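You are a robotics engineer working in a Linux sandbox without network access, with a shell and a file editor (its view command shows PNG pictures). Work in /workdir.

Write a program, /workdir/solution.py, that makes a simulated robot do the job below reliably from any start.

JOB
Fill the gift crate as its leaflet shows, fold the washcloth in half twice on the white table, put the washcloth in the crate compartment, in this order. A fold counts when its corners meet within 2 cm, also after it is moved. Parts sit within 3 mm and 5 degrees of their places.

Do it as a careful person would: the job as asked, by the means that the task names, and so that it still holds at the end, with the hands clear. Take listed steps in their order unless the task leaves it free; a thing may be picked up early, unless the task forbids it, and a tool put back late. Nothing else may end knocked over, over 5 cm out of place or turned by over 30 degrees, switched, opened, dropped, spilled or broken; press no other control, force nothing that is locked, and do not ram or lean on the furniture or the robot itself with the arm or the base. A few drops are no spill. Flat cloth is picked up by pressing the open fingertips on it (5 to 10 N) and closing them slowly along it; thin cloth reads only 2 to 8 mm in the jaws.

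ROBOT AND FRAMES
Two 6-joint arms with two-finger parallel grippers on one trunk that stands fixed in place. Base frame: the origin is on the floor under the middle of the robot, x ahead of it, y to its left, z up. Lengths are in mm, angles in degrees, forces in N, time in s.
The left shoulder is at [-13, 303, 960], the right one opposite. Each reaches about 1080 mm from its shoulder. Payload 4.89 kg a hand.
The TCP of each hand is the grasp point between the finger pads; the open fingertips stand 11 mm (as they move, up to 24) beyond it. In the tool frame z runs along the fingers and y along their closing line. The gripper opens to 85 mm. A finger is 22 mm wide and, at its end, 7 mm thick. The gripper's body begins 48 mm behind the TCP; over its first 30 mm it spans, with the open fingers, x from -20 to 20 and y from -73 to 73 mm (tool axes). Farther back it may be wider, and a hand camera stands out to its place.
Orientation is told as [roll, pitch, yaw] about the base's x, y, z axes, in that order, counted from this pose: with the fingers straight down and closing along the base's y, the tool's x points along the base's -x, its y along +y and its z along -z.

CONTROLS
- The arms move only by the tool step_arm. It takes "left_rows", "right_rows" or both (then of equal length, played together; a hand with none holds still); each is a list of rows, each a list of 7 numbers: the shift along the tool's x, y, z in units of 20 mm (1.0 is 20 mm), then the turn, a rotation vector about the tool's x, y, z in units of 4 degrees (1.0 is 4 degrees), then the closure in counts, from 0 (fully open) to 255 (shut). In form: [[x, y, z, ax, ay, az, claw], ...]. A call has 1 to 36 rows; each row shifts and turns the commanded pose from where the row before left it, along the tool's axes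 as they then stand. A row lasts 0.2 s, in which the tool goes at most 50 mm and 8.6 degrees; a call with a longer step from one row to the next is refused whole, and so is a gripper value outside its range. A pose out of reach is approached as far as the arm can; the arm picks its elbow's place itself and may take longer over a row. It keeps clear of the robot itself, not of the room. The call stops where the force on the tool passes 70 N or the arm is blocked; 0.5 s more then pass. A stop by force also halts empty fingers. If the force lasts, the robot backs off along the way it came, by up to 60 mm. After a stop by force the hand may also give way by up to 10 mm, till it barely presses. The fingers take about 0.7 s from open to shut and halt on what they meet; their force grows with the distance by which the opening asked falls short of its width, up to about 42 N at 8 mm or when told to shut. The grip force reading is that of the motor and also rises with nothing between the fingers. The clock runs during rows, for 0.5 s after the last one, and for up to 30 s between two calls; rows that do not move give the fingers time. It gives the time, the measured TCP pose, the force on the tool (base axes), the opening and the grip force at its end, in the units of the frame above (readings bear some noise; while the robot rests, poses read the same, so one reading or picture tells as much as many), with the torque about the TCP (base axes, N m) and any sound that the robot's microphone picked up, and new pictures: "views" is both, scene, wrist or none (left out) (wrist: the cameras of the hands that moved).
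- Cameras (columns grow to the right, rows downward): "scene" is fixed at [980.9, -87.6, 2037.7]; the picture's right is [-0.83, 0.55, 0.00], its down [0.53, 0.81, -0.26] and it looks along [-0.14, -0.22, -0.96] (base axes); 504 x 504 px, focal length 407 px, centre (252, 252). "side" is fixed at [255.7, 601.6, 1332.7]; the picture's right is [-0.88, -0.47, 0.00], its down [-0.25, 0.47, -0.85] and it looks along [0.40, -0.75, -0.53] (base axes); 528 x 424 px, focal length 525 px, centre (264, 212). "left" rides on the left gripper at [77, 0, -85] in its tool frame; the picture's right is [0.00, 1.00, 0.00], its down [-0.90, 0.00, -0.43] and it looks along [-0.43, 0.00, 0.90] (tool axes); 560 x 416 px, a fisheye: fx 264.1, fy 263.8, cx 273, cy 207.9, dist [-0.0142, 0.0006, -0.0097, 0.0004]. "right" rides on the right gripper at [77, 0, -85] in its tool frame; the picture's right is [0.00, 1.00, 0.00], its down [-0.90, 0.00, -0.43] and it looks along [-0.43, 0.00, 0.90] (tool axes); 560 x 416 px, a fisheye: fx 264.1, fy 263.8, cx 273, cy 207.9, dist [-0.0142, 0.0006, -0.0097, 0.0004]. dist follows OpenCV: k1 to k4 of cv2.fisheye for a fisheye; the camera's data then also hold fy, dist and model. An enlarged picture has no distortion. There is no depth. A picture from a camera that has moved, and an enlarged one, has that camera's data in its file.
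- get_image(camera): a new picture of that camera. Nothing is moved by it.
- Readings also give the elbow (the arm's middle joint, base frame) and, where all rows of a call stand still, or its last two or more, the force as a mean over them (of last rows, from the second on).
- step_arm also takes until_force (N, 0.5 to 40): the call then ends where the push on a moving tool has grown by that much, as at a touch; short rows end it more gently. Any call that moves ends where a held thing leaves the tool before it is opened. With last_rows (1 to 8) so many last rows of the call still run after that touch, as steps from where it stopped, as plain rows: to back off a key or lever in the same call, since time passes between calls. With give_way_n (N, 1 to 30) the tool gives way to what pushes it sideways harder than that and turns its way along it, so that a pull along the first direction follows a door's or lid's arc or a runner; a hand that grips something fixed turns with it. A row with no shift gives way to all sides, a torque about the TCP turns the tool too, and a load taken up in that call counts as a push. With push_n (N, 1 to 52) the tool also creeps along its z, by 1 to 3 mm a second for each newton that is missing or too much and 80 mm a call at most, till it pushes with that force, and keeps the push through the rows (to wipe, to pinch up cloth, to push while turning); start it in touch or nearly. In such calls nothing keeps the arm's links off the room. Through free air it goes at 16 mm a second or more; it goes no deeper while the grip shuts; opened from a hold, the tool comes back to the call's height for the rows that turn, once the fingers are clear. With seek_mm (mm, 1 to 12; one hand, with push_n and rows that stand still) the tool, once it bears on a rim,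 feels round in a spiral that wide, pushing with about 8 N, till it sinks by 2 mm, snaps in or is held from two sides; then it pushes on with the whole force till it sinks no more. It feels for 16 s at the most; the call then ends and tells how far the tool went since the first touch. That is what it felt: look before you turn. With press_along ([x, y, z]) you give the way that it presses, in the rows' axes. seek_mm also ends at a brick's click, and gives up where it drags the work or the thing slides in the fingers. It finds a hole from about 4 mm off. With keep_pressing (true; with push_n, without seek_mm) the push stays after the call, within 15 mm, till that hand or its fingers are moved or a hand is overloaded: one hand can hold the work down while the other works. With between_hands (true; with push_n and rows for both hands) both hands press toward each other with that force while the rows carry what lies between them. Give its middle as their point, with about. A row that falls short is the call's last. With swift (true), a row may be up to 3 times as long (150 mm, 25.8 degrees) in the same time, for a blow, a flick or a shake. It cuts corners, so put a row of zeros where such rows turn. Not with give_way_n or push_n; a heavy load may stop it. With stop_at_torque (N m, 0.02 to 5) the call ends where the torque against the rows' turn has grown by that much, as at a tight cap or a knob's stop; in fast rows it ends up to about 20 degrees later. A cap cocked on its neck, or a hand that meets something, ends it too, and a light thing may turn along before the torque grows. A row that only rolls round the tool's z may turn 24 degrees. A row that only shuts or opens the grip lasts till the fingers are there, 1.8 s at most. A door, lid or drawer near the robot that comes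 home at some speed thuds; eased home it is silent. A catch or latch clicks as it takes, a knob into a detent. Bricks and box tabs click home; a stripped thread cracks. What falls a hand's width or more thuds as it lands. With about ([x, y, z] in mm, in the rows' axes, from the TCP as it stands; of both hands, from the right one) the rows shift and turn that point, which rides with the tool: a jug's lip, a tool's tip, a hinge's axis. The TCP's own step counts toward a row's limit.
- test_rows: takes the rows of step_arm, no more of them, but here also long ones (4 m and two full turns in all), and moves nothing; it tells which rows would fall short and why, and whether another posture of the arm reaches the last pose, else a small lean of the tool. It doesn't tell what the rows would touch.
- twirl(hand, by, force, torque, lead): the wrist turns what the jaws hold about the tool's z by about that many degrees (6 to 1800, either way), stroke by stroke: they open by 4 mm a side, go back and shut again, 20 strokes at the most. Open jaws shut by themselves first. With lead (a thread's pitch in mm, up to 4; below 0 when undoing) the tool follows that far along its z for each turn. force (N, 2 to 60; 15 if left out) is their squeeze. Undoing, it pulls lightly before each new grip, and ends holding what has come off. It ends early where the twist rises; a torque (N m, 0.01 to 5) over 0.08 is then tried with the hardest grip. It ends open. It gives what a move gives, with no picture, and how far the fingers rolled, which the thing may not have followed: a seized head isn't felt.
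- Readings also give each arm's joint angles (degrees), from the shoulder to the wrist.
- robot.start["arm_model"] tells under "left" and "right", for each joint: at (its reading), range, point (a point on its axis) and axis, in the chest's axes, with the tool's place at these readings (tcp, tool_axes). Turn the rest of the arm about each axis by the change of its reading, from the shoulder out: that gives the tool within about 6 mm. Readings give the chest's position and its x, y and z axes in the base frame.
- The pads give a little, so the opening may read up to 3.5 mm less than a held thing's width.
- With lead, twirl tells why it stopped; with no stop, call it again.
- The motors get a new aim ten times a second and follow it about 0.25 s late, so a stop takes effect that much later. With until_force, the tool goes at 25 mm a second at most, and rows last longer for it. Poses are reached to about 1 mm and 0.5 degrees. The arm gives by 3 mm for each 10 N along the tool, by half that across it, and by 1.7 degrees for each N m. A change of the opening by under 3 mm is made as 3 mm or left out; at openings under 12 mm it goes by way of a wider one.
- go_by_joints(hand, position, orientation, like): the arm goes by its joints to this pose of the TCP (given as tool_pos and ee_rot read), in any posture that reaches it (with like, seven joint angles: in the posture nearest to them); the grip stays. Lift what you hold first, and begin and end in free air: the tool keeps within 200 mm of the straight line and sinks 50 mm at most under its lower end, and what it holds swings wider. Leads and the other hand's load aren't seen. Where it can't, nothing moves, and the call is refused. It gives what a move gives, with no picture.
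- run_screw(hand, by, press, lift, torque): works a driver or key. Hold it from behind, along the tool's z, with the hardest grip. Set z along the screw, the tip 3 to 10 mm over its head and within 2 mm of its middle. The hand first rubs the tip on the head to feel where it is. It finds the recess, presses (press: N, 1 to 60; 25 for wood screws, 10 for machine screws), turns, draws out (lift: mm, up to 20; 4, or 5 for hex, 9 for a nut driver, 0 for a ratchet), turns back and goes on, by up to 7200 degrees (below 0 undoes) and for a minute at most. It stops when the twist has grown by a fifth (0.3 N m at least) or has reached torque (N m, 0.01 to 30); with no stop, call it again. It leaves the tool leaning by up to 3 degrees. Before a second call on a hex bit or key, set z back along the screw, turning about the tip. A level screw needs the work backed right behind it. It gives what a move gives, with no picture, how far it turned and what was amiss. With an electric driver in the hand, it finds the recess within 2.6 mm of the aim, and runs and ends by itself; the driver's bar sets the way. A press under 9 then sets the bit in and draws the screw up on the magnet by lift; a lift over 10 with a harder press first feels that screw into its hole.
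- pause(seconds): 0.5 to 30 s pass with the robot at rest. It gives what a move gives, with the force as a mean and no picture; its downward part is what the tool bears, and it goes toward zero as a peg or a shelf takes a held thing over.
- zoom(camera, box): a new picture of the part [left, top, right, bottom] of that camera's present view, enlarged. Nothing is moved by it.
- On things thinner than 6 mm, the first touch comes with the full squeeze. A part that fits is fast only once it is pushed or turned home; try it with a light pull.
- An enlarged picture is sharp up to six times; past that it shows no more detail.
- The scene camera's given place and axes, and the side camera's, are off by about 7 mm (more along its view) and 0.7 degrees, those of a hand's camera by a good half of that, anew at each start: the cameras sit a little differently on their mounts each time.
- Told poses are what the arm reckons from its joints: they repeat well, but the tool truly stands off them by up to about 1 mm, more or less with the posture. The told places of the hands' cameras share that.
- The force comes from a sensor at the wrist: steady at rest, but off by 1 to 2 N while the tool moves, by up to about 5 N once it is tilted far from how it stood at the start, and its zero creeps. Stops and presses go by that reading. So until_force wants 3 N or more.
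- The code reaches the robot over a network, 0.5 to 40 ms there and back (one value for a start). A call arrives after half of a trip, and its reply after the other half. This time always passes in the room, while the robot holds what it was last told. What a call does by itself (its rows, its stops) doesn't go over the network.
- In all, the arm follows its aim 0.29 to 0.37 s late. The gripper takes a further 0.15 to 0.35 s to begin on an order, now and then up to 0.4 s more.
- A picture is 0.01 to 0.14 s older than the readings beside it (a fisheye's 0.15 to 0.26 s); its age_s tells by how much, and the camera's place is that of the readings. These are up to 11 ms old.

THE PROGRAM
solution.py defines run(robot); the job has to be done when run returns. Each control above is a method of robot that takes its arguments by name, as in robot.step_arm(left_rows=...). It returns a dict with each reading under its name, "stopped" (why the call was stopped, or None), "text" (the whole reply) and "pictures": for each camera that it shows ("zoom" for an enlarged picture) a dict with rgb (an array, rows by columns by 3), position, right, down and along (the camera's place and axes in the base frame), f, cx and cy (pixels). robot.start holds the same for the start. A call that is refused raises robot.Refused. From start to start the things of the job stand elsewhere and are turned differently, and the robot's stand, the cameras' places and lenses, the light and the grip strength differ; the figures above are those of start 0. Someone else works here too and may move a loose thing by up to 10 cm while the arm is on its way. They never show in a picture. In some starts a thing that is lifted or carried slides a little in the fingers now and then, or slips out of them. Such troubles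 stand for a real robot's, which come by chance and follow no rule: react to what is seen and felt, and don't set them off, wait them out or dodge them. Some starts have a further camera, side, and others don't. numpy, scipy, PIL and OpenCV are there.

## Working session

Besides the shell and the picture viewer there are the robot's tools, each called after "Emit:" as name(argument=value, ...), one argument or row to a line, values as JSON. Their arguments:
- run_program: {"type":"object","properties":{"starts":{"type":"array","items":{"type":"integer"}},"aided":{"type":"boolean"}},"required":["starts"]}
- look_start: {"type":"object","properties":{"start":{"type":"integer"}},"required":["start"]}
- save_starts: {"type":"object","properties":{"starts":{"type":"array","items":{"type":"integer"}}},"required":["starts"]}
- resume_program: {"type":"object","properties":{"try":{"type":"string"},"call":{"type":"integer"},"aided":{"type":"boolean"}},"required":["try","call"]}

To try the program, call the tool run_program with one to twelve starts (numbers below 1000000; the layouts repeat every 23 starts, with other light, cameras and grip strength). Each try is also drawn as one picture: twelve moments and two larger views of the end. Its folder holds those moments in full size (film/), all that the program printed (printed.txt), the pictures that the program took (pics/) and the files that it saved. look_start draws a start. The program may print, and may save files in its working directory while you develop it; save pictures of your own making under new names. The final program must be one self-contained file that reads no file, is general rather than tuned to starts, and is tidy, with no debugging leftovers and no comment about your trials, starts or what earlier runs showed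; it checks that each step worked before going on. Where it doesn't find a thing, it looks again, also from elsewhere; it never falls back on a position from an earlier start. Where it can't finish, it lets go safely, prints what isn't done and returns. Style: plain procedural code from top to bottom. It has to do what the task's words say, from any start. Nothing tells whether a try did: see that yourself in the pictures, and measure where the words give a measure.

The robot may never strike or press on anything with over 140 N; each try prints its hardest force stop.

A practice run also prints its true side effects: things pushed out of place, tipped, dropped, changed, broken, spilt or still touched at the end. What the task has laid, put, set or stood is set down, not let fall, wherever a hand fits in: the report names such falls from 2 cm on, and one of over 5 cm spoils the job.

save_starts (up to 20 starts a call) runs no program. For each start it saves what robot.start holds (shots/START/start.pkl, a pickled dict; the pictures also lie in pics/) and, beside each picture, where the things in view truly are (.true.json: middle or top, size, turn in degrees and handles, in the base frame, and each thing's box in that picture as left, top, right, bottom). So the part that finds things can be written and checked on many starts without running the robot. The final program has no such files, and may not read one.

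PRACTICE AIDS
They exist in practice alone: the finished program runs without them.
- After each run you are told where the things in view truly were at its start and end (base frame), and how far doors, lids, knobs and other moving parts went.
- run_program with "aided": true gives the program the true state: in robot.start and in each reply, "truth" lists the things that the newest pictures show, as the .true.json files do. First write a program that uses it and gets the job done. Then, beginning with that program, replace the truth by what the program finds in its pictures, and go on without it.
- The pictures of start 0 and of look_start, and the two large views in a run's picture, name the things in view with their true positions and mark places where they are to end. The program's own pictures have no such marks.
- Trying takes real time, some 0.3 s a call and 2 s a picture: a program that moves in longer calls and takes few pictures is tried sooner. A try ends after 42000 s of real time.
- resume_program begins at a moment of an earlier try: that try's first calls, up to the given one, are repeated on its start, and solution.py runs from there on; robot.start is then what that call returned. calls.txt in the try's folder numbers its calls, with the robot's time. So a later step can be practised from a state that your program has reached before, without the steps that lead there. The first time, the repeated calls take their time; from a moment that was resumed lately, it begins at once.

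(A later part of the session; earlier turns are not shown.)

```bash
cd /workdir/dev; ls; cat cl.py; cat x7.py; cat mk.sh
```

```text
an1.py
an2.py
bench.py
cl.py
drops.py
e1.py
e2.py
e3.py
e4.py
e5.py
e6.py
ed.py
lib0.py
lib1.py
mk.sh
mont.py
off.py
p
p_017
p_019
sh.sh
vis.py
x1.py
x2.py
x3.py
x4.py
x5.py
x6.py
x7.py
import re,sys,glob,ast,numpy as np
for f in sorted(glob.glob('/workdir/runs/%s*/log.txt'%sys.argv[1]),key=lambda f:int(re.findall(r'start(\d+)',f)[0])):
    L=open(f).read().replace('np.float64','').split('\n'); V=ast.literal_eval(re.search(r'\{.*?\}',L[0]).group(0))
    S=[(l.split()[2],ast.literal_eval(re.search(r'\[\[.*\]\]',l).group(0)),re.search(r'max2d (\d+) 3d (\d+)',l).groups()) for l in L if ' CLOTH ' in l and '[[' in l]
    sh=[s for s in S if s[0]=='SHAPE']; out=[]
    fm=lambda p:' '.join('%d,%d,%d'%tuple(q) for q in p)
    if len(sh)>=3:
        a=np.array(sh[1][1]); out+=['f1 %d,%d %d,%d len%d'%(*a[0,:2],*(a[1]-a[2])[:2],a[2,1]),'f2 '+fm(sh[2][1])]
    for s in S:
        if s[0] in sys.argv[2].split(','): out.append(s[0][:3]+' '+fm(s[1])+' =%s/%s'%s[2])
    print(re.findall(r'start(\d+)',f)[0],'/'.join(str(V.get(k)) for k in sys.argv[3].split(',')),'n%d'%len(sh),' | '.join(out))
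K = START() % 23
V = dict(back=29, shear=(7, 6)[K % 2], z1=13, narrow=(14, 18)[K % 2], deep=(17, 20)[K // 2 % 2], short=(44, 49)[K // 2 % 2], fx=1.5, over=33, cl=45, rl=40, dy=-12, R=0)
rng = np.random.default_rng(START())
if K in (0, 2, 5, 7): _F['arc'] = 1
def unclamp(robot):
    CLOG('laid')
    T = measured('right'); back = np.array([*T[:3, 2], 0, 0, 0]); nrm = np.array([*T[:3, 1], 0, 0, 0]); X = np.array([1., 0, 0, 0, 0, 0])
    loose = here('right'); R = V['R']
    loose += 1.5 * back - nrm * (0 if R == 2 else 13)
    move(robot, {'right': loose}, step=4, width=36)
    CLOG('opened')
    if R == 0: move(robot, {'right': loose - 45 * back}, {'right': loose - 60 * back + 60 * RISE}, step=8)
    if R == 3: move(robot, {'right': loose - 45 * back}, {'right': loose - 60 * back + 60 * RISE}, step=30)
    if R == 1: move(robot, {'right': loose - 26 * X - 11 * RISE}, {'right': loose - 26 * X - 11 * RISE - 30 * back}, {'right': loose - 26 * X - 30 * back + 60 * RISE}, step=6)
    if R == 2: move(robot, {'right': loose - 14 * X}, {'right': loose - 14 * X - 30 * back}, {'right': loose - 14 * X - 30 * back + 60 * RISE}, step=6)
    CLOG('freed')
_cs = cloth_shape; _count = [0]
def cloth_shape(robot):
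    _count[0] += 1
    if _count[0] > 10: raise RuntimeError('enough')
    return _cs(robot)
def run(robot):
    now.update(robot.start); aim.update({h: pose_of(measured(h)) for h in HANDS}); jaws.update(left=85, right=85)
    LOG('V', V)
    try:
        survey(robot)
        for name in SIZE:
            if world[name][1, 3] > world['crate'][1, 3] + 120 and name != 'soap' or name == 'dish': put_part(robot, name)
        calibrate_left(robot)
        pose, size = fold_cloth(robot)
        for i, R in enumerate(rng.permutation(4)):
            V.update(R=int(R), cl=int(rng.choice([35, 45])), rl=int(rng.choice([30, 40]))); LOG('CYCLE', i, V['R'], V['cl'], V['rl'])
            if not push_out(robot, pose, size) or not clamp(robot, pose[1, 3] + V['dy']): LOG('FAILED clamp'); break
            lay_in(robot, world['crate'] @ placed([0, 78 + V['dy'], 6]) if i == 3 else placed(work_place() + [105, -40 + V['dy'], 0]))
            unclamp(robot)
            if i == 3: in_compartment(robot)
            else:
                _, pose, size, folds = _cs(robot)
    except RuntimeError as e: LOG('FAILED', e)
#!/bin/bash
cd /workdir/dev; cat p/a_head.py p/dbg.py p/[b-y]_*.py p/dbg2.py $1 > ../solution.py; python3 -m py_compile ../solution.py; date
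```

```bash
cd /workdir/dev; cat p/i_cloth.py; cat p/j_run.py
```

```text
# ---------------------------------------------------------------- handling the cloth

def work_place():
    """The point on the table's front edge behind which the cloth is folded."""
    return np.array([table['front'], max(world['crate'][1, 3] + 365, -60), TABLE])


def in_reach(hand, point, yaw, roll=0, width=0):
    """The pose with the fingertips on the point that is in reach and leans least."""
    for tilt in sorted(range(-40, 41, 5), key=abs):
        pose = tip_pose(point, yaw, roll, tilt, width)
        if reachable(hand, pose) and reachable(hand, pose + 90 * RISE):
            return pose + RISE * (11 * abs(np.sin(np.radians(tilt))) + (width / 2 + 7) * abs(np.sin(np.radians(roll))))
    return None


def in_crate(points):
    return np.all(np.abs(carried(np.linalg.inv(world['crate']), points)) < (104, 184, 38), axis=1)


def tips(hand):
    return carried(measured(hand), UP * tip_length(0))


def has_cloth(*hands, least=1.5):
    return all(jaws[hand] == 0 and now[hand + '_grip_width'] > least for hand in hands)


def pinch(robot, hand, pose, width, drift=0):
    """Presses the open fingertips on the cloth, shuts them slowly, shifting by drift as they go, and lifts a little."""
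    move(robot, {hand: pose + 30 * RISE}, step=20, width=width)
    idle = now[hand + '_force'][2]
    move(robot, {hand: pose + 3 * RISE}, step=14)
    slide = measured(hand)[:3, :3].T @ toward(pose[3] + 90) * drift / 8 / 20
    rows = [[0, 0, 0, 0, 0, 0, closure(width)]] * 3
    rows += [[*map(float, slide), 0, 0, 0, closure(each)] for each in np.linspace(width, 10, 9)[1:]]
    rows += [[0, 0, 0, 0, 0, 0, closure(0)]] * 4
    jaws[hand] = 0
    now.update(robot.step_arm(**{hand + '_rows': rows}, push_n=max(2, 7 + idle), press_along=downward(hand)))
    LOG('pinched', hand, tips(hand) - [0, 0, 740], 'tilt', pose[5], 'yaw %.0f' % pose[3], now[hand + '_grip_width'], now['stopped'] or '')
    move(robot, {hand: here(hand) + 20 * RISE}, step=10)


def let_go(robot, hands, width):
    grip(robot, hands, width)
    risen = {hand: here(hand) + 25 * RISE for hand in hands}
    move(robot, risen, step=12)
    move(robot, {hand: pose + RISE * max(0, 865 - pose[2]) for hand, pose in risen.items()})


def park(robot, hand):
    go_over(robot, hand, np.array([480, work_place()[1] + 330 * SIDE[hand], 1000, -30 * SIDE[hand], 0, 0]), width=85)


def calibrate_left(robot):
    park(robot, 'right')
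    for yaw in (-45, -25, -65):
        view = look_at(robot, 'left', world['crate'][:3, 3] + [0, 100, 0], yaw, 350)
        find_fingers(view)
        if calibrate(view, [view], 0.01) > 0.55:
            return park(robot, 'left')
    raise RuntimeError("the left hand's camera cannot be calibrated")


# ---------------------------------------------------------------- the first fold

def corner_grip(hand, corner):
    """The pose for pinching a corner, with the outer finger beside the edge toward the other hand."""
    edge = wrapped(heading(corner['left' if hand == 'right' else 'right']) + 90 * SIDE[hand]) - 90 * SIDE[hand]
    point = corner['point'] + 15 * toward(edge) + 17 * toward(edge + 90 * SIDE[hand]) + 2 * UP
    poses = (in_reach(hand, point, edge + turn, 0, 44) for turn in (0, 10, -10, 20, -20, 30, -30))
    return next((pose for pose in poses if pose is not None and not in_crate(carried(frame(pose), hand_points(60))).any()), None)


def within_reach(hand, corners):
    return [corner for corner in corners if corner_grip(hand, corner) is not None]


def take_corner(robot, hand, corner):
    """Looks at a corner from close by and pinches it. Gives the corner's merit, or None if the hand does not hold it."""
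    for _ in range(3):
        pose = corner_grip(hand, corner)
        if pose is None or not go_over(robot, hand, pose + 75 * RISE, level=840, width=70):
            return None
        expected, corner = corner['point'], corner_near(look(robot, hand), corner['point'], 45)
        if corner is None:
            return None
        LOG('corner', hand, CERR(corner['point']), 'merit %.1f' % corner['merit'], 'moved %.0f' % np.linalg.norm(corner['point'] - expected))
        pose = corner_grip(hand, corner)
        if pose is not None and np.linalg.norm(corner['point'] - expected) < 20:
            pinch(robot, hand, pose, 44)
            if has_cloth(hand):
                return corner['merit']
    return None


def take_edge(robot, view):
    """Takes two neighbouring corners, one in each hand, drawing out the slack between them. Gives the lesser merit, or None."""
    corners = corners_of(view)
    pair = best_pair(within_reach('right', corners), corners)
    first = pair and take_corner(robot, 'right', pair[0])
    if first is None:
        return None
    way = pair[1]['point'] - pair[0]['point']
    slack = CLOTH - np.linalg.norm(way)
    if slack > 20:
        move(robot, {'right': tip_pose(tips('right') - unit(way) * slack, aim['right'][3], 0, 25)}, step=15)
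        view = look_at(robot, 'left', pair[1]['point'] - 30 * unit(way), -60, 230)
        held = {'point': tips('right') - 15 * unit(way), 'left': unit(way), 'merit': 0}
        pair = best_pair([held], within_reach('left', corners_of(view)))
        CLOG('pulled')
    second = pair and take_corner(robot, 'left', pair[1])
    return min(first, second) if second is not None and has_cloth('right') else None


def both_at(point, span, lean=0, turn=0):
    """Poses of both hands that hold an edge level across a point, leaning forward."""
    return {hand: tip_pose(point + span / 2 * toward(turn + 90 * SIDE[hand]), turn - 90 * SIDE[hand], SIDE[hand] * lean) for hand in HANDS}


def draw_flat(robot):
    """Hangs the cloth by the held edge and draws it over the table's front edge, so that it lies flat behind the hands.

    Gives the span between the hands.
    """
    front, span = work_place(), CLOTH - 33
    narrow = np.clip(np.linalg.norm(tips('left') - tips('right')) - 10, 200, span - 10)
    raised = {hand: here(hand) + [-20, 0, 60, 0, 0, 0] for hand in HANDS}
    move(robot, raised, both_at(front + [20, 0, 230], narrow), both_at(front + [-50, 0, 260], narrow), step=30)
    if not move(robot, both_at(front + [-50, 0, 260], span), step=5, until_force=5):
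        span = np.clip(np.linalg.norm(tips('left') - tips('right')) - 8, narrow, span)
    LOG('span %.0f' % span, now['left_force'], now['right_force'])
    legs = [both_at(front + [x, 0, z], span, lean) for x, z, lean in ((-50, 50, 0), (40, 40, 10), (262, 25, 33))]
    if not move(robot, *legs, step=25):
        move(robot, legs[-1], step=25)
    return span


def fold_back(robot, span, clean):
    """Lifts the held edge to see the two free corners. If the edge is held cleanly, lays it on them, else flat again.

    Tells whether the cloth was spread.
    """
    front = work_place()
    move(robot, both_at(front + [205, 0, 65], span, 25), both_at(front + [150, 0, 100], span, 10), step=20)
    left, right = (corner_near(look(robot, hand), front + [35, SIDE[hand] * CLOTH / 2, 4], 60) for hand in HANDS)
    CLOG('top of arc')
    edge = np.zeros(3) if None in (left, right) else left['point'] - right['point']
    spread = abs(np.linalg.norm(edge) - CLOTH) < 18 and has_cloth(*HANDS)
    if not spread or not clean or FORCE('arc'):
        LOG('LAID FLAT', spread, clean)
        move(robot, both_at(front + [262, 0, 25], span, 33), step=20)
        return spread
    LOG('free corners', CERR(left['point']), CERR(right['point']), 'length %.0f' % np.linalg.norm(edge))
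    turn = heading(edge) - 90
    end = right['point'] + edge / 2 + V['back'] * toward(turn) - V['shear'] * unit(edge) + V['z1'] * UP
    return move(robot, both_at(end + [30, 0, 38], span - V['narrow'], 0, turn), both_at(end, span - V['narrow'], 0, turn), step=15)


def fold_forward(robot, view, least_merit):
    """Spreads the cloth and, unless a corner is lumpy or twisted, folds its far side onto its near side.

    A corner that finds no partner is drawn aside. Tells whether the cloth was spread.
    """
    merit, spread = take_edge(robot, view), False
    if merit is not None:
        thin = all(now[hand + '_grip_width'] < 9 for hand in HANDS)
        span = draw_flat(robot)
        spread = has_cloth(*HANDS) and fold_back(robot, span, thin and merit > least_merit and span > CLOTH - 38)
    elif has_cloth('right'):
        move(robot, {'right': tip_pose(work_place() + [70, -110, 25], 30, 0, 10)}, step=15)
    let_go(robot, HANDS, 50)
    park(robot, 'left')
    return spread


# ---------------------------------------------------------------- the second fold

def fold_across(robot, hand, pose, size):
    """Folds the left end of the doubled cloth onto its right end. Tells whether the hand held both layers all the way."""
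    yaw = heading(pose[:, 0])

    def inset(corner, left, up):
        return corner + pose[:3, :3] @ [60, left, up]

    above = in_reach(hand, inset(carried(pose, [-size[0] / 2, size[1] / 2, 0]), -V['deep'] - 4, 8), yaw, -10, 50)
    if above is None or not go_over(robot, hand, above + 70 * RISE, width=50):
        return False
    corner = open_corner(look(robot, hand), pose, size, 1)
    grasp = None if corner is None else in_reach(hand, inset(corner, -V['deep'], 8), yaw, -10, 16 + 2 * V['deep'])
    if grasp is None:
        return False
    pinch(robot, hand, grasp, 16 + 2 * V['deep'], -3 - V['deep'])
    if not has_cloth(hand, least=5.5):
        move(robot, {hand: grasp}, step=10)
        return False

    def arc(corner, *points):
        start, end = inset(carried(pose, [-size[0] / 2, size[1] / 2, 0]), -V['deep'] - 4, 8), inset(corner, V['short'], 26) + V['fx'] * pose[:3, 0]
        return [{hand: tip_pose(start + share * (end - start) + rise * UP, yaw, roll, grasp[5])} for share, rise, roll in points]

    corner = carried(pose, [-size[0] / 2, -size[1] / 2, 0])
    move(robot, *arc(corner, (0.3, 63, -5), (0.6, 87, 0), (0.75, 66, 0)), step=18)
    seen = open_corner(look(robot, hand), pose, size, -1)
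    CLOG('arc2'); LOG('seen', None if seen is None else seen - corner, None if seen is None else CERR(seen))
    return move(robot, *arc(corner if seen is None else seen, (0.85, 46, 0), (1, 0, 0)), step=18) and has_cloth(hand)


def fold_again(robot, pose, size):
    hand = 'right' if work_place()[1] < 0 else 'left'
    if hand == 'left':
        park(robot, 'right')
    done = fold_across(robot, hand, pose, size)
    let_go(robot, [hand], 40)
    park(robot, 'left')
    return done


# ---------------------------------------------------------------- folding till it is done

def cloth_shape(robot):
    """Looks at the cloth. Gives the view, its rectangle's pose and size, and how often it is folded."""
    for outlook in ((200, 80), (200, 260), (200, -250), (50, 0)):
        view = look_at(robot, 'right', work_place() + [*(outlook + chance.uniform(-15, 15, 2)), 0], 0, 340)
        pose, size, fill = oblong_of(view, 8)
        if fill > 0.8 and size[0] < 175 and size[1] < 310:
            view = look_at(robot, 'right', pose[:3, 3], 0, 260)
            pose, size, fill = oblong_of(view, 8)
        if pose is not None:
            LOG('oblong', size, '%.2f' % fill); CLOG('SHAPE')
            halved = 128 < size[0] < 158 and fill > 0.86
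            return view, pose, size, 2 if halved and 132 < size[1] < 162 else 1 if halved and 268 < size[1] < 303 else 0
    raise RuntimeError('the washcloth is not to be seen')


def stir(robot, view):
    """Draws the cloth by one of its flanks across the free part of the table, so that other corners come to light."""
    outline = outline_of(view, 10)
    if outline is None:
        return
    middle = outline.mean(0)
    flanks = sorted(outline[::15], key=lambda point: np.linalg.norm(point - middle) + chance.uniform(0, 30))
    points = [point + 25 * unit(middle - point) for point in flanks if point[0] > table['front'] + 40]
    poses = (in_reach('right', point * (1 - UP) + TABLE * UP, wrapped(heading(point - middle) + 90, 180), 0, 44) for point in points)
    pose = next((pose for pose in poses if pose is not None), None)
    LOG('STIR', pose)
    if pose is None or not go_over(robot, 'right', pose + 100 * RISE, width=44):
        return
    move(robot, {'right': pose}, step=5, until_force=4)
    pinch(robot, 'right', here('right'), 44)
    start, ends = tips('right'), [work_place() + [x, y, 40] for x in (50, 240) for y in (-70, 170)]
    end = max(ends, key=lambda end: np.linalg.norm(end - start) + (end - start) @ unit(start - middle))
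    move(robot, {'right': here('right') + 90 * RISE}, {'right': tip_pose(end, pose[3], 0, pose[5])}, step=20)
    let_go(robot, ['right'], 50)


def fold_cloth(robot):
    """Goes on from whatever shape the cloth has till it lies on the table, folded twice."""
    failures = 0
    for tries in range(16):
        view, pose, size, folds = cloth_shape(robot)
        if failures > 1 + folds or in_crate(outline_of(view, 8)).sum() > 40:
            stir(robot, view)
            failures = 0
        elif folds == 2:
            return pose, size
        else:
            done = fold_again(robot, pose, size) if folds else fold_forward(robot, view, -2.1 - 0.2 * tries)
            failures = 0 if done else failures + 1
    raise RuntimeError('the washcloth does not come to lie folded twice')


# ---------------------------------------------------------------- carrying the folded cloth

def push_out(robot, pose, size):
    """Pushes the folded cloth till its open side stands out over the table's front edge. Tells whether it does."""
    first = in_reach('right', carried(pose, [size[0] / 2 + 30, 0, 2]), heading(pose[:, 0]), 0, 85)
    overhang, travel = table['front'] + size[0] / 2 - pose[0, 3], 23
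    for _ in range(4):
        LOG('overhang %.0f' % overhang, size); CLOG('PUSHED')
        if overhang > 19 or first is None or not go_over(robot, 'right', first + 45 * RISE, width=85):
            break
        travel += V['over'] - overhang
        last = first + [-travel, pose[1, 3] - first[1], 0, -first[3], 0, 0]
        move(robot, *[{'right': each} for each in (first, last, last + [10, 0, 10, 0, 0, 0], last + [10, 0, 60, 0, 0, 0])], step=10)
        outline = outline_of(look_at(robot, 'right', np.array([table['front'] + 10, pose[1, 3], TABLE]), 0, 220), 12)
        if outline is None:
            return False
        overhang = table['front'] - np.min(outline[np.abs(outline[:, 1] - pose[1, 3]) < 30, 0], initial=table['front'])
    return overhang > 19


def scoop_pose(point, lean, width, turn=0):
    """The pose of the right hand, pointing forward with one finger over the other, that has the lower pad's tip at the point."""
    pose = tip_pose(point, 90 + turn, -lean, 0, width)
    return pose - [*frame(pose)[:3, 1] * width / 2, 0, 0, 0]


def clamp(robot, y):
    """Gets the lower finger under the overhanging side of the cloth and shuts on it. Tells whether it has all layers."""
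    def at(x, z, lean, width):
        return {'right': scoop_pose(np.array([table['front'] + x, y, TABLE + z]), lean, width)}

    if not go_over(robot, 'right', at(-68, -30, 74, 85)['right'], level=900, width=85):
        return False
    if not move(robot, at(-9, -30, 74, 85), at(-7, 3, 78, 85), step=14):
        return False
    move(robot, at(-7, 3, 78, 45), step=5, width=45)
    move(robot, at(-3, 8, V['cl'], 45), step=5)
    for width in (33, 21, 0):
        move(robot, at(-3, 8, V['cl'], max(width, 10)), step=3, width=width)
    grip(robot, ['right'], 0)
    CLOG('clamped'); LOG('width', now['right_grip_width'], now['right_force'])
    return has_cloth('right', least=5.5)


def unclamp(robot):
    """Opens the upper finger, draws the lower one out from under the cloth, and rises."""
    back = np.array([*measured('right')[:3, 2], 0, 0, 0])
    loose = here('right')
    if jaws['right'] == 0:
        loose += 1.5 * back - [*measured('right')[:3, 1] * 13, 0, 0, 0]
        move(robot, {'right': loose}, step=4, width=36)
    move(robot, {'right': loose - 45 * back}, {'right': loose - 60 * back + 60 * RISE}, step=8)


def lay_in(robot, goal):
    """Lifts the clamped cloth and lays it down, beginning at the far side of the goal. Tells whether it was held all the way."""
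    way = [{'right': scoop_pose(carried(goal, [x, 0, z]), V['rl'], 10, heading(goal[:, 0]))} for x, z in ((55, 195), (55, 125), (32, 88), (-13, 52), (-36, 24))]
    start = here('right')
    return (move(robot, {'right': start + [35, 0, 70, 0, 0, 0]}, {'right': start + [85, 0, 185, 0, 0, 0]}, step=20)
            and move(robot, way[0], step=25) and has_cloth('right') and move(robot, *way[1:], step=10))


def in_compartment(robot):
    """Looks whether the cloth lies folded between the compartment's walls."""
    view = look_at(robot, 'right', carried(world['crate'], [0, 80, 20]), 0, 240)
    track_crate(view)
    pose, size, fill = oblong_of(view, 22)
    CLOG('END'); LOG('oblong', size, '%.2f' % fill)
    if fill < 0.75 or size.min() < 125 or size.max() > 180:
        return False
    x, y, _ = carried(np.linalg.inv(world['crate']), outline_of(view, 22)).T
    LOG('extent', x.min().round(), x.max().round(), y.min().round(), y.max().round())
    return np.abs(x).max() < 99 and -20 < y.min() and y.max() < 179


def put_cloth(robot):
    for _ in range(3):
        pose, size = fold_cloth(robot)
        if not push_out(robot, pose, size):
            continue
        clamped = clamp(robot, pose[1, 3] + V['dy'])
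        if clamped:
            lay_in(robot, world['crate'] @ placed([0, 78 + V['dy'], 6]))
        unclamp(robot)
        if clamped and in_compartment(robot):
            return
    raise RuntimeError('the washcloth does not lie folded in the compartment')

# ---------------------------------------------------------------- the job

def withdraw(robot):
    """Sets down what a hand may still hold, and lifts both hands clear."""
    for hand in HANDS:
        if now[hand + '_grip_width'] > jaws[hand] + 1.5:
            move(robot, {hand: here(hand) + RISE * (TABLE + 30 - here(hand)[2])}, step=5, until_force=4)
            grip(robot, [hand], min(now[hand + '_grip_width'] + 20, 85))
        move(robot, {hand: here(hand) + RISE * max(0, 960 - here(hand)[2])}, step=20)


def run(robot):
    for notes in (mount, white, wood, table, world, seated):
        notes.clear()
    now.update(robot.start)
    aim.update({hand: pose_of(measured(hand)) for hand in HANDS})
    jaws.update({hand: 85 for hand in HANDS})
    try:
        survey(robot)
        fill_crate(robot)
        calibrate_left(robot)
        put_cloth(robot)
        print('The crate is filled, and the washcloth lies folded in its compartment.')
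    except (RuntimeError, robot.Refused) as trouble:
        LOG('FAILED', trouble)
        print('Stopped: %s. Not in place: %s.' % (trouble, ', '.join([name for name in SIZE if name not in seated] + ['washcloth'])))
    withdraw(robot)
```

```bash
cd /workdir/runs; for d in $(ls -d 020_* | sort -V); do echo "== $d"; grep -E "^ *[0-9.]+ (V|CYCLE|FAILED|LAID|STIR|span|width|extent)|SHAPE|END|clamped|laid|opened|freed|PUSHED" $d/log.txt | sed 's/np.float64//g' | cut -c1-150 | head -8; done | head -60
```

```text
== 020_start115
0.0 V {'back': 29, 'shear': 7, 'z1': 13, 'narrow': 14, 'deep': 17, 'short': 44, 'fx': 1.5, 'over': 33, 'cl': 45, 'rl': 40, 'dy': -12, 'R': 0}
309.5 CLOTH SHAPE [298, 481, 3] [[38, -95, 0], [-191, -46, 0], [-47, 94, 0]] max2d 234 3d 234 open 0.36 top 60.0
349.8 span 247 [0.4, -1.0, -0.2] [0.5, 0.8, -0.4]
357.3 LAID FLAT True True
372.9 CLOTH SHAPE [34, 275, 4] [[223, -5, 13], [216, 270, 12], [0, 278, 2]] max2d 360 3d 360 open 0.92 top 23.0
407.6 span 247 [0.9, -1.3, 0.3] [0.1, 0.4, -0.3]
433.4 CLOTH SHAPE [26, 276, 3] [[3, 0, 6], [37, 265, 21], [12, 277, 0]] max2d 277 3d 277 open 0.53 top 28.0
462.8 CLOTH SHAPE [23, 283, 3] [[0, -1, 6], [6, -10, 10], [-3, 10, 23]] max2d 22 3d 25 open 0.28 top 32.0
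== 020_start116
0.0 V {'back': 29, 'shear': 6, 'z1': 13, 'narrow': 18, 'deep': 17, 'short': 44, 'fx': 1.5, 'over': 33, 'cl': 45, 'rl': 40, 'dy': -12, 'R': 0}
88.9 CLOTH SHAPE [233, 497, 5] [[-4, -109, -2], [-204, 42, -2], [-8, 101, -1]] max2d 251 3d 251 open 0.39 top 50.0
131.8 span 247 [-0.2, 0.4, -0.9] [-0.3, 0.8, -0.2]
157.1 CLOTH SHAPE [36, 266, 3] [[1, 3, 6], [-5, 260, 6], [-7, 275, 0]] max2d 275 3d 275 open 0.51 top 23.0
185.6 CLOTH SHAPE [35, 268, 3] [[-1, -1, 6], [0, 1, 13], [2, 2, 21]] max2d 4 3d 21 open 0.27 top 35.0
185.6 CYCLE 0 2 35 40
185.6 CLOTH PUSHED [35, 268, 3] [[-1, -1, 6], [0, 1, 13], [2, 2, 21]] max2d 4 3d 21 open 0.27 top 35.0
196.7 CLOTH PUSHED [-23, 267, -5] [[-3, 0, 5], [-3, 1, 19], [-1, 3, 28]] max2d 4 3d 28 open 0.26 top 34.0
== 020_start117
0.0 V {'back': 29, 'shear': 7, 'z1': 13, 'narrow': 14, 'deep': 20, 'short': 49, 'fx': 1.5, 'over': 33, 'cl': 45, 'rl': 40, 'dy': -12, 'R': 0}
259.5 CLOTH SHAPE [297, 457, 10] [[-11, -92, -7], [-203, 49, -7], [-21, 112, -6]] max2d 238 3d 238 open 0.35 top 56.0
297.4 span 247 [0.2, -0.2, 0.9] [0.1, 2.1, 0.1]
304.6 LAID FLAT True False
319.7 CLOTH SHAPE [56, 212, 5] [[212, 14, 15], [192, 289, 9], [-24, 276, 0]] max2d 353 3d 353 open 0.9 top 28.0
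353.0 span 247 [0.2, -0.6, 0.5] [1.0, 1.7, 0.0]
360.2 LAID FLAT True True
375.6 CLOTH SHAPE [35, 225, 4] [[216, 0, 7], [220, 277, 10], [-2, 278, -1]] max2d 354 3d 354 open 0.89 top 21.0
== 020_start118
0.0 V {'back': 29, 'shear': 6, 'z1': 13, 'narrow': 18, 'deep': 20, 'short': 49, 'fx': 1.5, 'over': 33, 'cl': 45, 'rl': 40, 'dy': -12, 'R': 0}
87.5 CLOTH SHAPE [308, 406, 3] [[-34, -91, 0], [-217, 93, 0], [-1, 128, 0]] max2d 260 3d 260 open 0.43 top 61.0
123.2 span 247 [0.3, -1.4, -0.7] [-0.1, 1.9, -0.2]
148.6 CLOTH SHAPE [51, 215, 4] [[6, 3, 6], [-13, 262, 6], [-20, 274, 1]] max2d 275 3d 275 open 0.51 top 22.0
184.0 CLOTH SHAPE [51, 215, 3] [[1, 1, 6], [9, -5, 12], [5, 3, 22]] max2d 10 3d 23 open 0.28 top 32.0
184.0 CYCLE 0 0 45 30
184.0 CLOTH PUSHED [51, 215, 3] [[1, 1, 6], [9, -5, 12], [5, 3, 22]] max2d 10 3d 23 open 0.28 top 32.0
194.9 CLOTH PUSHED [-15, 213, -1] [[0, 2, 8], [8, -5, 17], [5, 3, 26]] max2d 11 3d 27 open 0.27 top 32.0
== 020_start119
0.0 V {'back': 29, 'shear': 7, 'z1': 13, 'narrow': 14, 'deep': 17, 'short': 44, 'fx': 1.5, 'over': 33, 'cl': 45, 'rl': 40, 'dy': -12, 'R': 0}
93.5 CLOTH SHAPE [238, 446, 3] [[25, -105, 0], [-196, 7, 1], [-2, 99, 1]] max2d 248 3d 248 open 0.4 top 68.0
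138.6 span 247 [0.1, -0.3, -0.2] [0.8, 0.8, 0.1]
165.3 CLOTH SHAPE [32, 231, 3] [[9, -5, 7], [8, 262, 8], [6, 275, 3]] max2d 280 3d 280 open 0.52 top 22.0
202.5 CLOTH SHAPE [30, 234, 3] [[1, -8, 5], [-1, -8, 13], [2, -1, 20]] max2d 8 3d 20 open 0.28 top 32.0
202.5 CYCLE 0 3 45 40
202.5 CLOTH PUSHED [30, 234, 3] [[1, -8, 5], [-1, -8, 13], [2, -1, 20]] max2d 8 3d 20 open 0.28 top 32.0
213.5 CLOTH PUSHED [-23, 231, -6] [[-1, -7, 5], [-5, -7, 19], [-3, 0, 27]] max2d 9 3d 27 open 0.28 top 32.0
== 020_start120
0.0 V {'back': 29, 'shear': 6, 'z1': 13, 'narrow': 18, 'deep': 17, 'short': 44, 'fx': 1.5, 'over': 33, 'cl': 45, 'rl': 40, 'dy': -12, 'R': 0}
92.2 CLOTH SHAPE [255, 417, 3] [[0, -102, 0], [-208, 31, 0], [-31, 95, 1]] max2d 247 3d 247 open 0.36 top 61.0
134.3 span 247 [0.0, -0.5, -0.3] [0.0, 1.2, -0.4]
141.7 LAID FLAT True True
157.7 CLOTH SHAPE [31, 236, 5] [[222, -10, 11], [219, 267, 9], [5, 276, 3]] max2d 359 3d 359 open 0.9 top 22.0
191.3 span 247 [-0.1, -1.1, -0.3] [-0.1, 1.8, -0.7]
216.8 CLOTH SHAPE [28, 219, 3] [[4, 2, 6], [-1, 263, 10], [-2, 276, 0]] max2d 276 3d 276 open 0.53 top 18.0
253.9 CLOTH SHAPE [27, 221, 3] [[1, 2, 6], [4, -1, 11], [3, 9, 23]] max2d 10 3d 25 open 0.27 top 33.0
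== 020_start121
0.0 V {'back': 29, 'shear': 7, 'z1': 13, 'narrow': 14, 'deep': 20, 'short': 49, 'fx': 1.5, 'over': 33, 'cl': 45, 'rl': 40, 'dy': -12, 'R': 0}
114.9 CLOTH SHAPE [341, 454, 3] [[11, -101, 0], [-207, -8, 0], [-57, 102, 0]] max2d 237 3d 237 open 0.35 top 62.0
153.0 span 247 [-0.2, -1.4, 0.0] [-0.2, 2.1, 0.8]
161.2 LAID FLAT True False
177.0 CLOTH SHAPE [35, 228, 6] [[271, -5, -3], [278, 267, 4], [0, 276, -1]] max2d 390 3d 390 open 1.0 top 10.0
```

```bash
cd /workdir/dev; cat p/dbg.py p/dbg2.py; cat ../runs/020_start116/log.txt | cut -c1-200 | sed 's/np.float64//g' | tail -70
```

```text
import os, re, time, pickle
_LOG = open('log.txt', 'w')
np.set_printoptions(suppress=True, precision=1, linewidth=250)
def LOG(*a): print('%.1f' % now.get('clock', 0), *a, file=_LOG, flush=True)
_F = {}
def FORCE(k):
    if _F.pop(k, 0): LOG('FORCED', k); return True
    return False
def START(): return int(re.findall(r'start(\d+)', os.getcwd())[0])
def TRUE(r, name): return next((t for t in r.get('truth', []) if name in t['name']), None)
_TN = {'dish': 'dish', 'soap': 'honey', 'jar': 'jar', 'tablet': 'tablet', 'vial': 'vial', 'crate': 'gift crate'}
def TR(name, pose):
    t = TRUE(now, _TN[name])
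    if t is None: return ''
    c = pose[:3, 3] + pose[:3, 2] * SIZE[name][2] / 2
    return 'ERR %s %s tilt %s' % ((c - t['centre']).round(1), '' if name in DRUMS else round(wrapped(heading(pose[:, 0]) - t['yaw'], 180), 1), t.get('tilt'))

def NOISE(): return ' '.join('!!' + l[:110] for l in now.get('text', '').split('\n') if re.search('sound|reach|heard|thud|left the', l))
def INHAND(name):
    t = TRUE(now, _TN[name])
    return '' if t is None else 'TRUE in tool %s tilt %s' % (carried(np.linalg.inv(measured('right')), t['centre']), t.get('tilt'))

def OWN():
    t = TRUE(now, 'washcloth')
    return None if t is None else np.array(t['own_corners'])
def CERR(p):
    o = OWN()
    if o is None: return ''
    i = np.linalg.norm((o - p)[:, :2], axis=1).argmin(); return 'c%d %s' % (i, (p - o[i]).round(1))
_ORD = [0, 1, 2, 3]
def ORDER(o, tag):
    if tag == 'top of arc':
        low = sorted(np.argsort(o[:, 2])[:2], key=lambda i: o[i, 1]); high = sorted(np.argsort(o[:, 2])[2:], key=lambda i: o[i, 1])
        _ORD[:] = [low[0], high[0], high[1], low[1]]
    return _ORD
def CLOG(tag):
    o = OWN()
    if o is None: return LOG('CLOTH', tag, 'unseen')
    o = o[ORDER(o, tag)]
    D = o[:, None] - o[None]; t = TRUE(now, 'washcloth')
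    LOG('CLOTH', tag, (o[0] - [table['front'], world['crate'][1, 3], 740]).astype(int).tolist(), (o[1:] - o[0]).astype(int).tolist(), 'max2d %.0f 3d %.0f' % (np.linalg.norm(D[..., :2], axis=2).max(), np.linalg.norm(D, axis=2).max()), 'open', t['lies_open'], 'top', t['top_z'] - 740)
def TRC(pose):
    t = TRUE(now, 'gift crate')
    return '' if t is None else 'true %s %s' % (t.get('centre', t.get('top')), t.get('yaw'))
_look = look
_n = [0]
def look(robot, name, *a, **k):
    v = _look(robot, name, *a, **k)
    _n[0] += 1
    os.makedirs('v', exist_ok=True)
    raw = {q: v[q] for q in v if q not in ('tones', 'hue', 'strength', 'red', 'tensor', 'rgb')}
    raw['png'] = cv2.imencode('.png', v['rgb'])[1]
    pickle.dump((raw, {q: now[q] for q in now if q != 'pictures'}, dict(world), dict(mount), dict(white)), open('v/%03d.pkl' % _n[0], 'wb'))
    LOG('look', _n[0], name)
    return v
298.3 look 30 right
298.3 overhang 19 [156. 144.]
298.3 CLOTH PUSHED [-16, 297, 1] [[8, -5, 8], [8, -4, 17], [4, 3, 24]] max2d 9 3d 25 open 0.27 top 32.0
303.7 move [('r', [553.6, -113.1, 900.0, 90.0, -74.0, 0.0], [0.2, -0.4, 0.1, -0.0, 0.3, 0.0], [8.3, -7.2, 2.4], [0.25, 0.58, 1.05], 84.7)]   
306.4 move [('r', [553.6, -113.1, 753.9, 90.0, -74.0, 0.0], [1.0, -0.2, -0.4, 0.0, 0.2, -0.0], [7.9, -7.4, 2.5], [0.26, 0.6, 1.09], 84.7)]   
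308.6 move [('r', [611.5, -113.1, 786.9, 90.0, -78.0, 0.0], [-0.1, 0.1, 0.3, 0.2, -0.1, -0.0], [8.2, -7.5, 2.5], [0.18, 0.53, 1.11], 84.7)]   
310.3 move [('r', [597.4, -113.1, 769.4, 90.0, -78.0, 0.0], [-0.5, 0.0, -0.0, 0.2, -0.2, -0.0], [8.2, -7.1, 2.5], [0.17, 0.53, 1.08], 44.8)]   
312.3 move [('r', [623.7, -113.1, 778.2, 90.0, -35.0, 0.0], [0.3, 0.0, 0.5, -0.2, -0.3, -0.2], [2.7, -3.8, 0.8], [0.42, 0.32, 0.36], 44.8)]   
313.5 move [('r', [618.0, -113.1, 775.9, 90.0, -35.0, 0.0], [0.2, 0.1, -0.6, 0.1, 0.4, 0.1], [2.7, -3.3, 0.9], [0.37, 0.34, 0.3], 32.7)]   
314.8 move [('r', [612.5, -113.1, 773.3, 90.0, -35.0, 0.0], [-0.5, 0.7, 0.3, -0.1, -0.3, -0.1], [3.1, -3.5, 1.6], [0.39, 0.38, 0.34], 21.3)]   
316.4 move [('r', [607.9, -113.1, 770.4, 90.0, -35.0, 0.0], [0.8, -0.7, 2.2, -0.2, -0.4, 0.2], [3.6, -3.1, 6.9], [0.33, 0.25, 0.31], 9.9)]   
317.7 grip 0 [(9.9, 29.6, [3.7, -3.7, 6.7])] 
317.7 CLOTH clamped [-27, 305, 11] [[7, -11, 8], [13, -11, 19], [22, -2, 37]] max2d 22 3d 43 open 0.25 top 48.0
317.7 width 9.9 [3.7, -3.7, 6.7]
320.5 move [('r', [693.8, -113.7, 957.9, 89.8, -35.3, 0.2], [1.1, 0.9, -3.4, 0.2, 0.5, -0.1], [3.2, -3.3, 0.5], [0.36, 0.5, 0.33], 9.5)]   
321.7 move [('r', [768.9, -112.0, 956.4, 90.0, -40.0, 0.0], [-0.6, -0.2, 0.3, -0.1, 0.0, -0.0], [3.4, -4.3, 0.5], [0.42, 0.54, 0.45], 9.5)]   
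327.0 move [('r', [677.9, -112.0, 785.4, 90.0, -40.0, 0.0], [0.7, -0.5, -0.1, -0.1, -0.1, 0.0], [3.6, -3.8, 1.0], [0.41, 0.53, 0.41], 9.5)]   
327.0 CLOTH laid [44, 306, 23] [[11, -13, 9], [17, -12, 22], [22, -2, 39]] max2d 22 3d 45 open 0.25 top 62.0
328.4 move [('r', [689.5, -112.5, 792.5, 89.9, -40.1, 0.0], [-0.0, 0.2, -0.6, 0.5, 0.1, -0.0], [3.0, -3.9, 1.0], [0.39, 0.37, 0.41], 36.5)]   
328.4 CLOTH opened [45, 304, 25] [[9, -11, 2], [14, -11, 14], [17, -4, 31]] max2d 18 3d 36 open 0.24 top 59.0
332.3 move [('r', [650.9, -112.5, 898.4, 89.9, -40.1, 0.0], [0.1, -0.0, 0.1, 0.0, 0.1, -0.0], [3.3, -3.9, 0.8], [0.4, 0.39, 0.39], 36.5)]   
332.3 CLOTH freed [37, 300, 4] [[13, -10, 5], [11, -9, 13], [5, 1, 21]] max2d 16 3d 22 open 0.26 top 33.0
335.9 move [('r', [776.6, 27.6, 981.5, 0.0, 0.0, 5.0], [0.9, -0.2, 0.3, -0.5, 0.1, 0.1], [-0.2, -0.4, -0.3], [0.05, -0.03, 0.02], 85.1)]   
335.9 look 31 right
338.6 move [('r', [744.2, -105.9, 906.2, 0.0, 0.0, 0.0], [0.0, -0.7, 0.3, 0.2, -0.1, 0.3], [-0.3, 0.4, 0.3], [-0.07, -0.04, -0.01], 85.1)]   
338.6 look 32 right
338.6 oblong [157.8 146.1] 0.92
338.6 CLOTH SHAPE [37, 300, 4] [[13, -10, 5], [11, -9, 13], [5, 1, 21]] max2d 16 3d 22 open 0.26 top 33.0
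338.6 CYCLE 3 1 35 40
338.6 overhang -38 [157.8 146.1]
338.6 CLOTH PUSHED [37, 300, 4] [[13, -10, 5], [11, -9, 13], [5, 1, 21]] max2d 16 3d 22 open 0.26 top 33.0
341.1 move [('r', [846.4, -102.0, 880.0, 0.8, 0.0, 0.0], [-0.4, 0.2, -0.2, -0.1, 0.1, -0.5], [-0.5, 0.6, 0.5], [-0.09, -0.07, -0.01], 85.1)]   
342.9 move [('r', [846.4, -102.0, 798.0, 0.8, -0.0, 0.0], [0.9, 0.2, 0.3, -0.1, -0.3, 0.1], [-0.3, 0.3, 0.5], [-0.04, -0.03, 0.02], 85.1)]   
347.9 move [('r', [762.2, -103.4, 813.0, 0.0, 0.0, 0.0], [-0.0, -0.3, -0.2, 0.2, 0.2, 0.1], [0.2, 0.0, -0.2], [0.0, 0.04, -0.01], 85.1)]   
349.6 move [('r', [650.2, -103.4, 867.5, 0.0, 0.0, 0.0], [-0.4, 0.4, -0.7, 0.1, 0.3, 0.3], [-0.5, 0.4, 0.1], [-0.05, -0.06, -0.01], 85.1)]   
349.6 look 33 right
349.6 overhang 13 [157.8 146.1]
349.6 CLOTH PUSHED [-11, 293, 4] [[13, -9, 5], [11, -7, 13], [4, 2, 21]] max2d 16 3d 21 open 0.28 top 33.0
352.6 move [('r', [846.4, -102.0, 880.0, 0.8, 0.0, 0.0], [-0.2, -0.9, 0.3, -0.0, -0.5, -0.5], [-0.5, 0.8, 0.4], [-0.1, -0.07, 0.0], 85.1)]   
354.5 move [('r', [846.4, -102.0, 798.0, 0.8, 0.0, 0.0], [0.8, 0.5, -0.2, -0.1, 0.3, 0.3], [-0.4, 0.5, 0.6], [-0.07, -0.05, 0.01], 85.1)]   
359.9 move [('r', [742.4, -103.4, 813.0, 0.0, 0.0, 0.0], [0.2, 0.3, 0.1, 0.1, -0.3, -0.0], [-0.6, 0.7, 0.1], [-0.1, -0.08, -0.01], 85.1)]   
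361.6 move [('r', [650.2, -103.4, 867.5, 0.0, 0.0, 0.0], [0.2, -0.1, -1.1, 0.1, 0.2, 0.1], [-0.6, 1.0, -0.1], [-0.12, -0.09, 0.0], 85.1)]   
361.6 look 34 right
361.6 overhang 36 [157.8 146.1]
361.6 CLOTH PUSHED [-28, 293, -14] [[10, -10, 14], [4, -8, 29], [-3, 1, 35]] max2d 17 3d 35 open 0.28 top 32.0
367.1 move [('r', [553.6, -115.4, 900.0, 90.0, -74.0, 0.0], [-0.7, 0.4, 0.8, -0.8, 0.1, 0.4], [7.5, -7.6, 2.3], [0.27, 0.56, 1.1], 85.1)]   
369.7 move [('r', [553.6, -115.4, 753.9, 90.0, -74.0, 0.0], [0.1, 0.2, 0.0, -0.3, 0.1, 0.4], [7.5, -7.8, 2.9], [0.28, 0.62, 1.14], 85.1)]   
371.9 move [('r', [611.5, -115.4, 786.9, 90.0, -78.0, 0.0], [-0.1, 0.6, 0.2, 0.3, 0.0, -0.0], [8.5, -7.4, 2.3], [0.17, 0.51, 1.11], 85.1)]   
373.6 move [('r', [597.4, -115.4, 769.4, 90.0, -78.0, 0.0], [0.5, -0.4, 0.1, -0.2, -0.1, 0.0], [8.1, -7.5, 2.3], [0.18, 0.5, 1.12], 45.2)]   
375.6 move [('r', [623.7, -115.4, 778.2, 90.0, -35.0, 0.0], [-0.7, -0.2, -0.2, 0.2, 0.0, -0.4], [2.9, -3.7, 0.7], [0.42, 0.37, 0.34], 45.2)]   
376.6 move [('r', [618.0, -115.4, 775.9, 90.0, -35.0, 0.0], [0.5, 0.2, 0.2, -0.1, 0.1, 0.2], [3.0, -3.6, 1.1], [0.41, 0.4, 0.34], 33.1)]   
377.9 move [('r', [612.5, -115.4, 773.3, 90.0, -35.0, 0.0], [0.3, 0.8, 0.0, 0.2, -0.1, -0.4], [3.1, -3.5, 1.8], [0.41, 0.35, 0.35], 19.4)]   
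379.6 move [('r', [607.9, -115.4, 770.4, 90.0, -35.0, 0.0], [-0.3, -0.5, 1.9, -0.1, -0.1, 0.1], [3.8, -3.0, 5.9], [0.34, 0.28, 0.32], 11.0)]   
380.9 grip 0 [(11.0, 26.2, [3.7, -3.0, 5.7])] 
380.9 CLOTH clamped [-37, 300, 20] [[14, -17, 5], [21, -14, 20], [29, -2, 35]] max2d 29 3d 45 open 0.25 top 55.0
380.9 width 11.0 [3.7, -3.0, 5.7]
383.7 move [('r', [692.6, -115.9, 957.4, 89.9, -35.1, 0.1], [0.2, -0.5, -2.6, -0.1, 0.2, 0.1], [2.5, -3.3, 0.1], [0.35, 0.36, 0.32], 10.3)]   
387.4 move [('r', [918.6, -400.0, 962.4, 90.2, -40.0, -0.0], [1.0, 1.1, 0.4, 0.1, 0.1, 0.1], [3.5, -3.9, 0.5], [0.38, 0.56, 0.41], 10.3)]   
392.6 move [('r', [827.6, -400.3, 791.4, 90.2, -40.0, 0.0], [1.4, -0.4, -0.3, 0.1, 0.0, 0.1], [3.7, -4.2, 1.1], [0.44, 0.5, 0.46], 10.3)]   
392.6 CLOTH laid [188, 13, 38] [[13, -15, 5], [20, -13, 21], [22, -1, 35]] max2d 24 3d 41 open 0.24 top 73.0
394.0 move [('r', [839.9, -400.6, 798.3, 90.3, -40.0, 0.1], [-0.7, 0.4, -0.9, 0.0, 0.1, -0.0], [2.6, -3.7, 0.8], [0.38, 0.34, 0.38], 36.5)]   
394.0 CLOTH opened [187, 13, 36] [[9, -13, -3], [10, -12, 13], [14, -3, 31]] max2d 16 3d 36 open 0.24 top 73.0
399.1 move [('r', [794.6, -400.8, 881.3, 90.3, -40.0, 0.1], [0.5, -0.3, -0.1, 0.0, 0.0, 0.0], [3.6, -4.4, 1.1], [0.45, 0.44, 0.44], 36.5)]   
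399.1 CLOTH freed [179, 9, 10] [[14, -12, 5], [7, -10, 13], [1, 2, 20]] max2d 19 3d 24 open 0.28 top 36.0
402.7 move [('r', [889.6, -386.1, 906.8, 0.0, 0.0, 0.0], [-0.3, 0.0, -0.2, -0.4, -0.1, 0.1], [-0.5, 0.3, 0.0], [-0.04, -0.06, 0.01], 85.1)]   
402.7 look 35 right
402.7 track crate [ 875.7 -466. ] 0.18 q 0.99 true [875.0, -467.0, 757.0] -90.0
402.7 CLOTH END [179, 9, 10] [[14, -12, 5], [7, -10, 13], [1, 2, 20]] max2d 19 3d 24 open 0.28 top 36.0
402.7 oblong [146.9 141.3] 0.95
402.7 extent -77.0 72.0 -1.0 143.0
```

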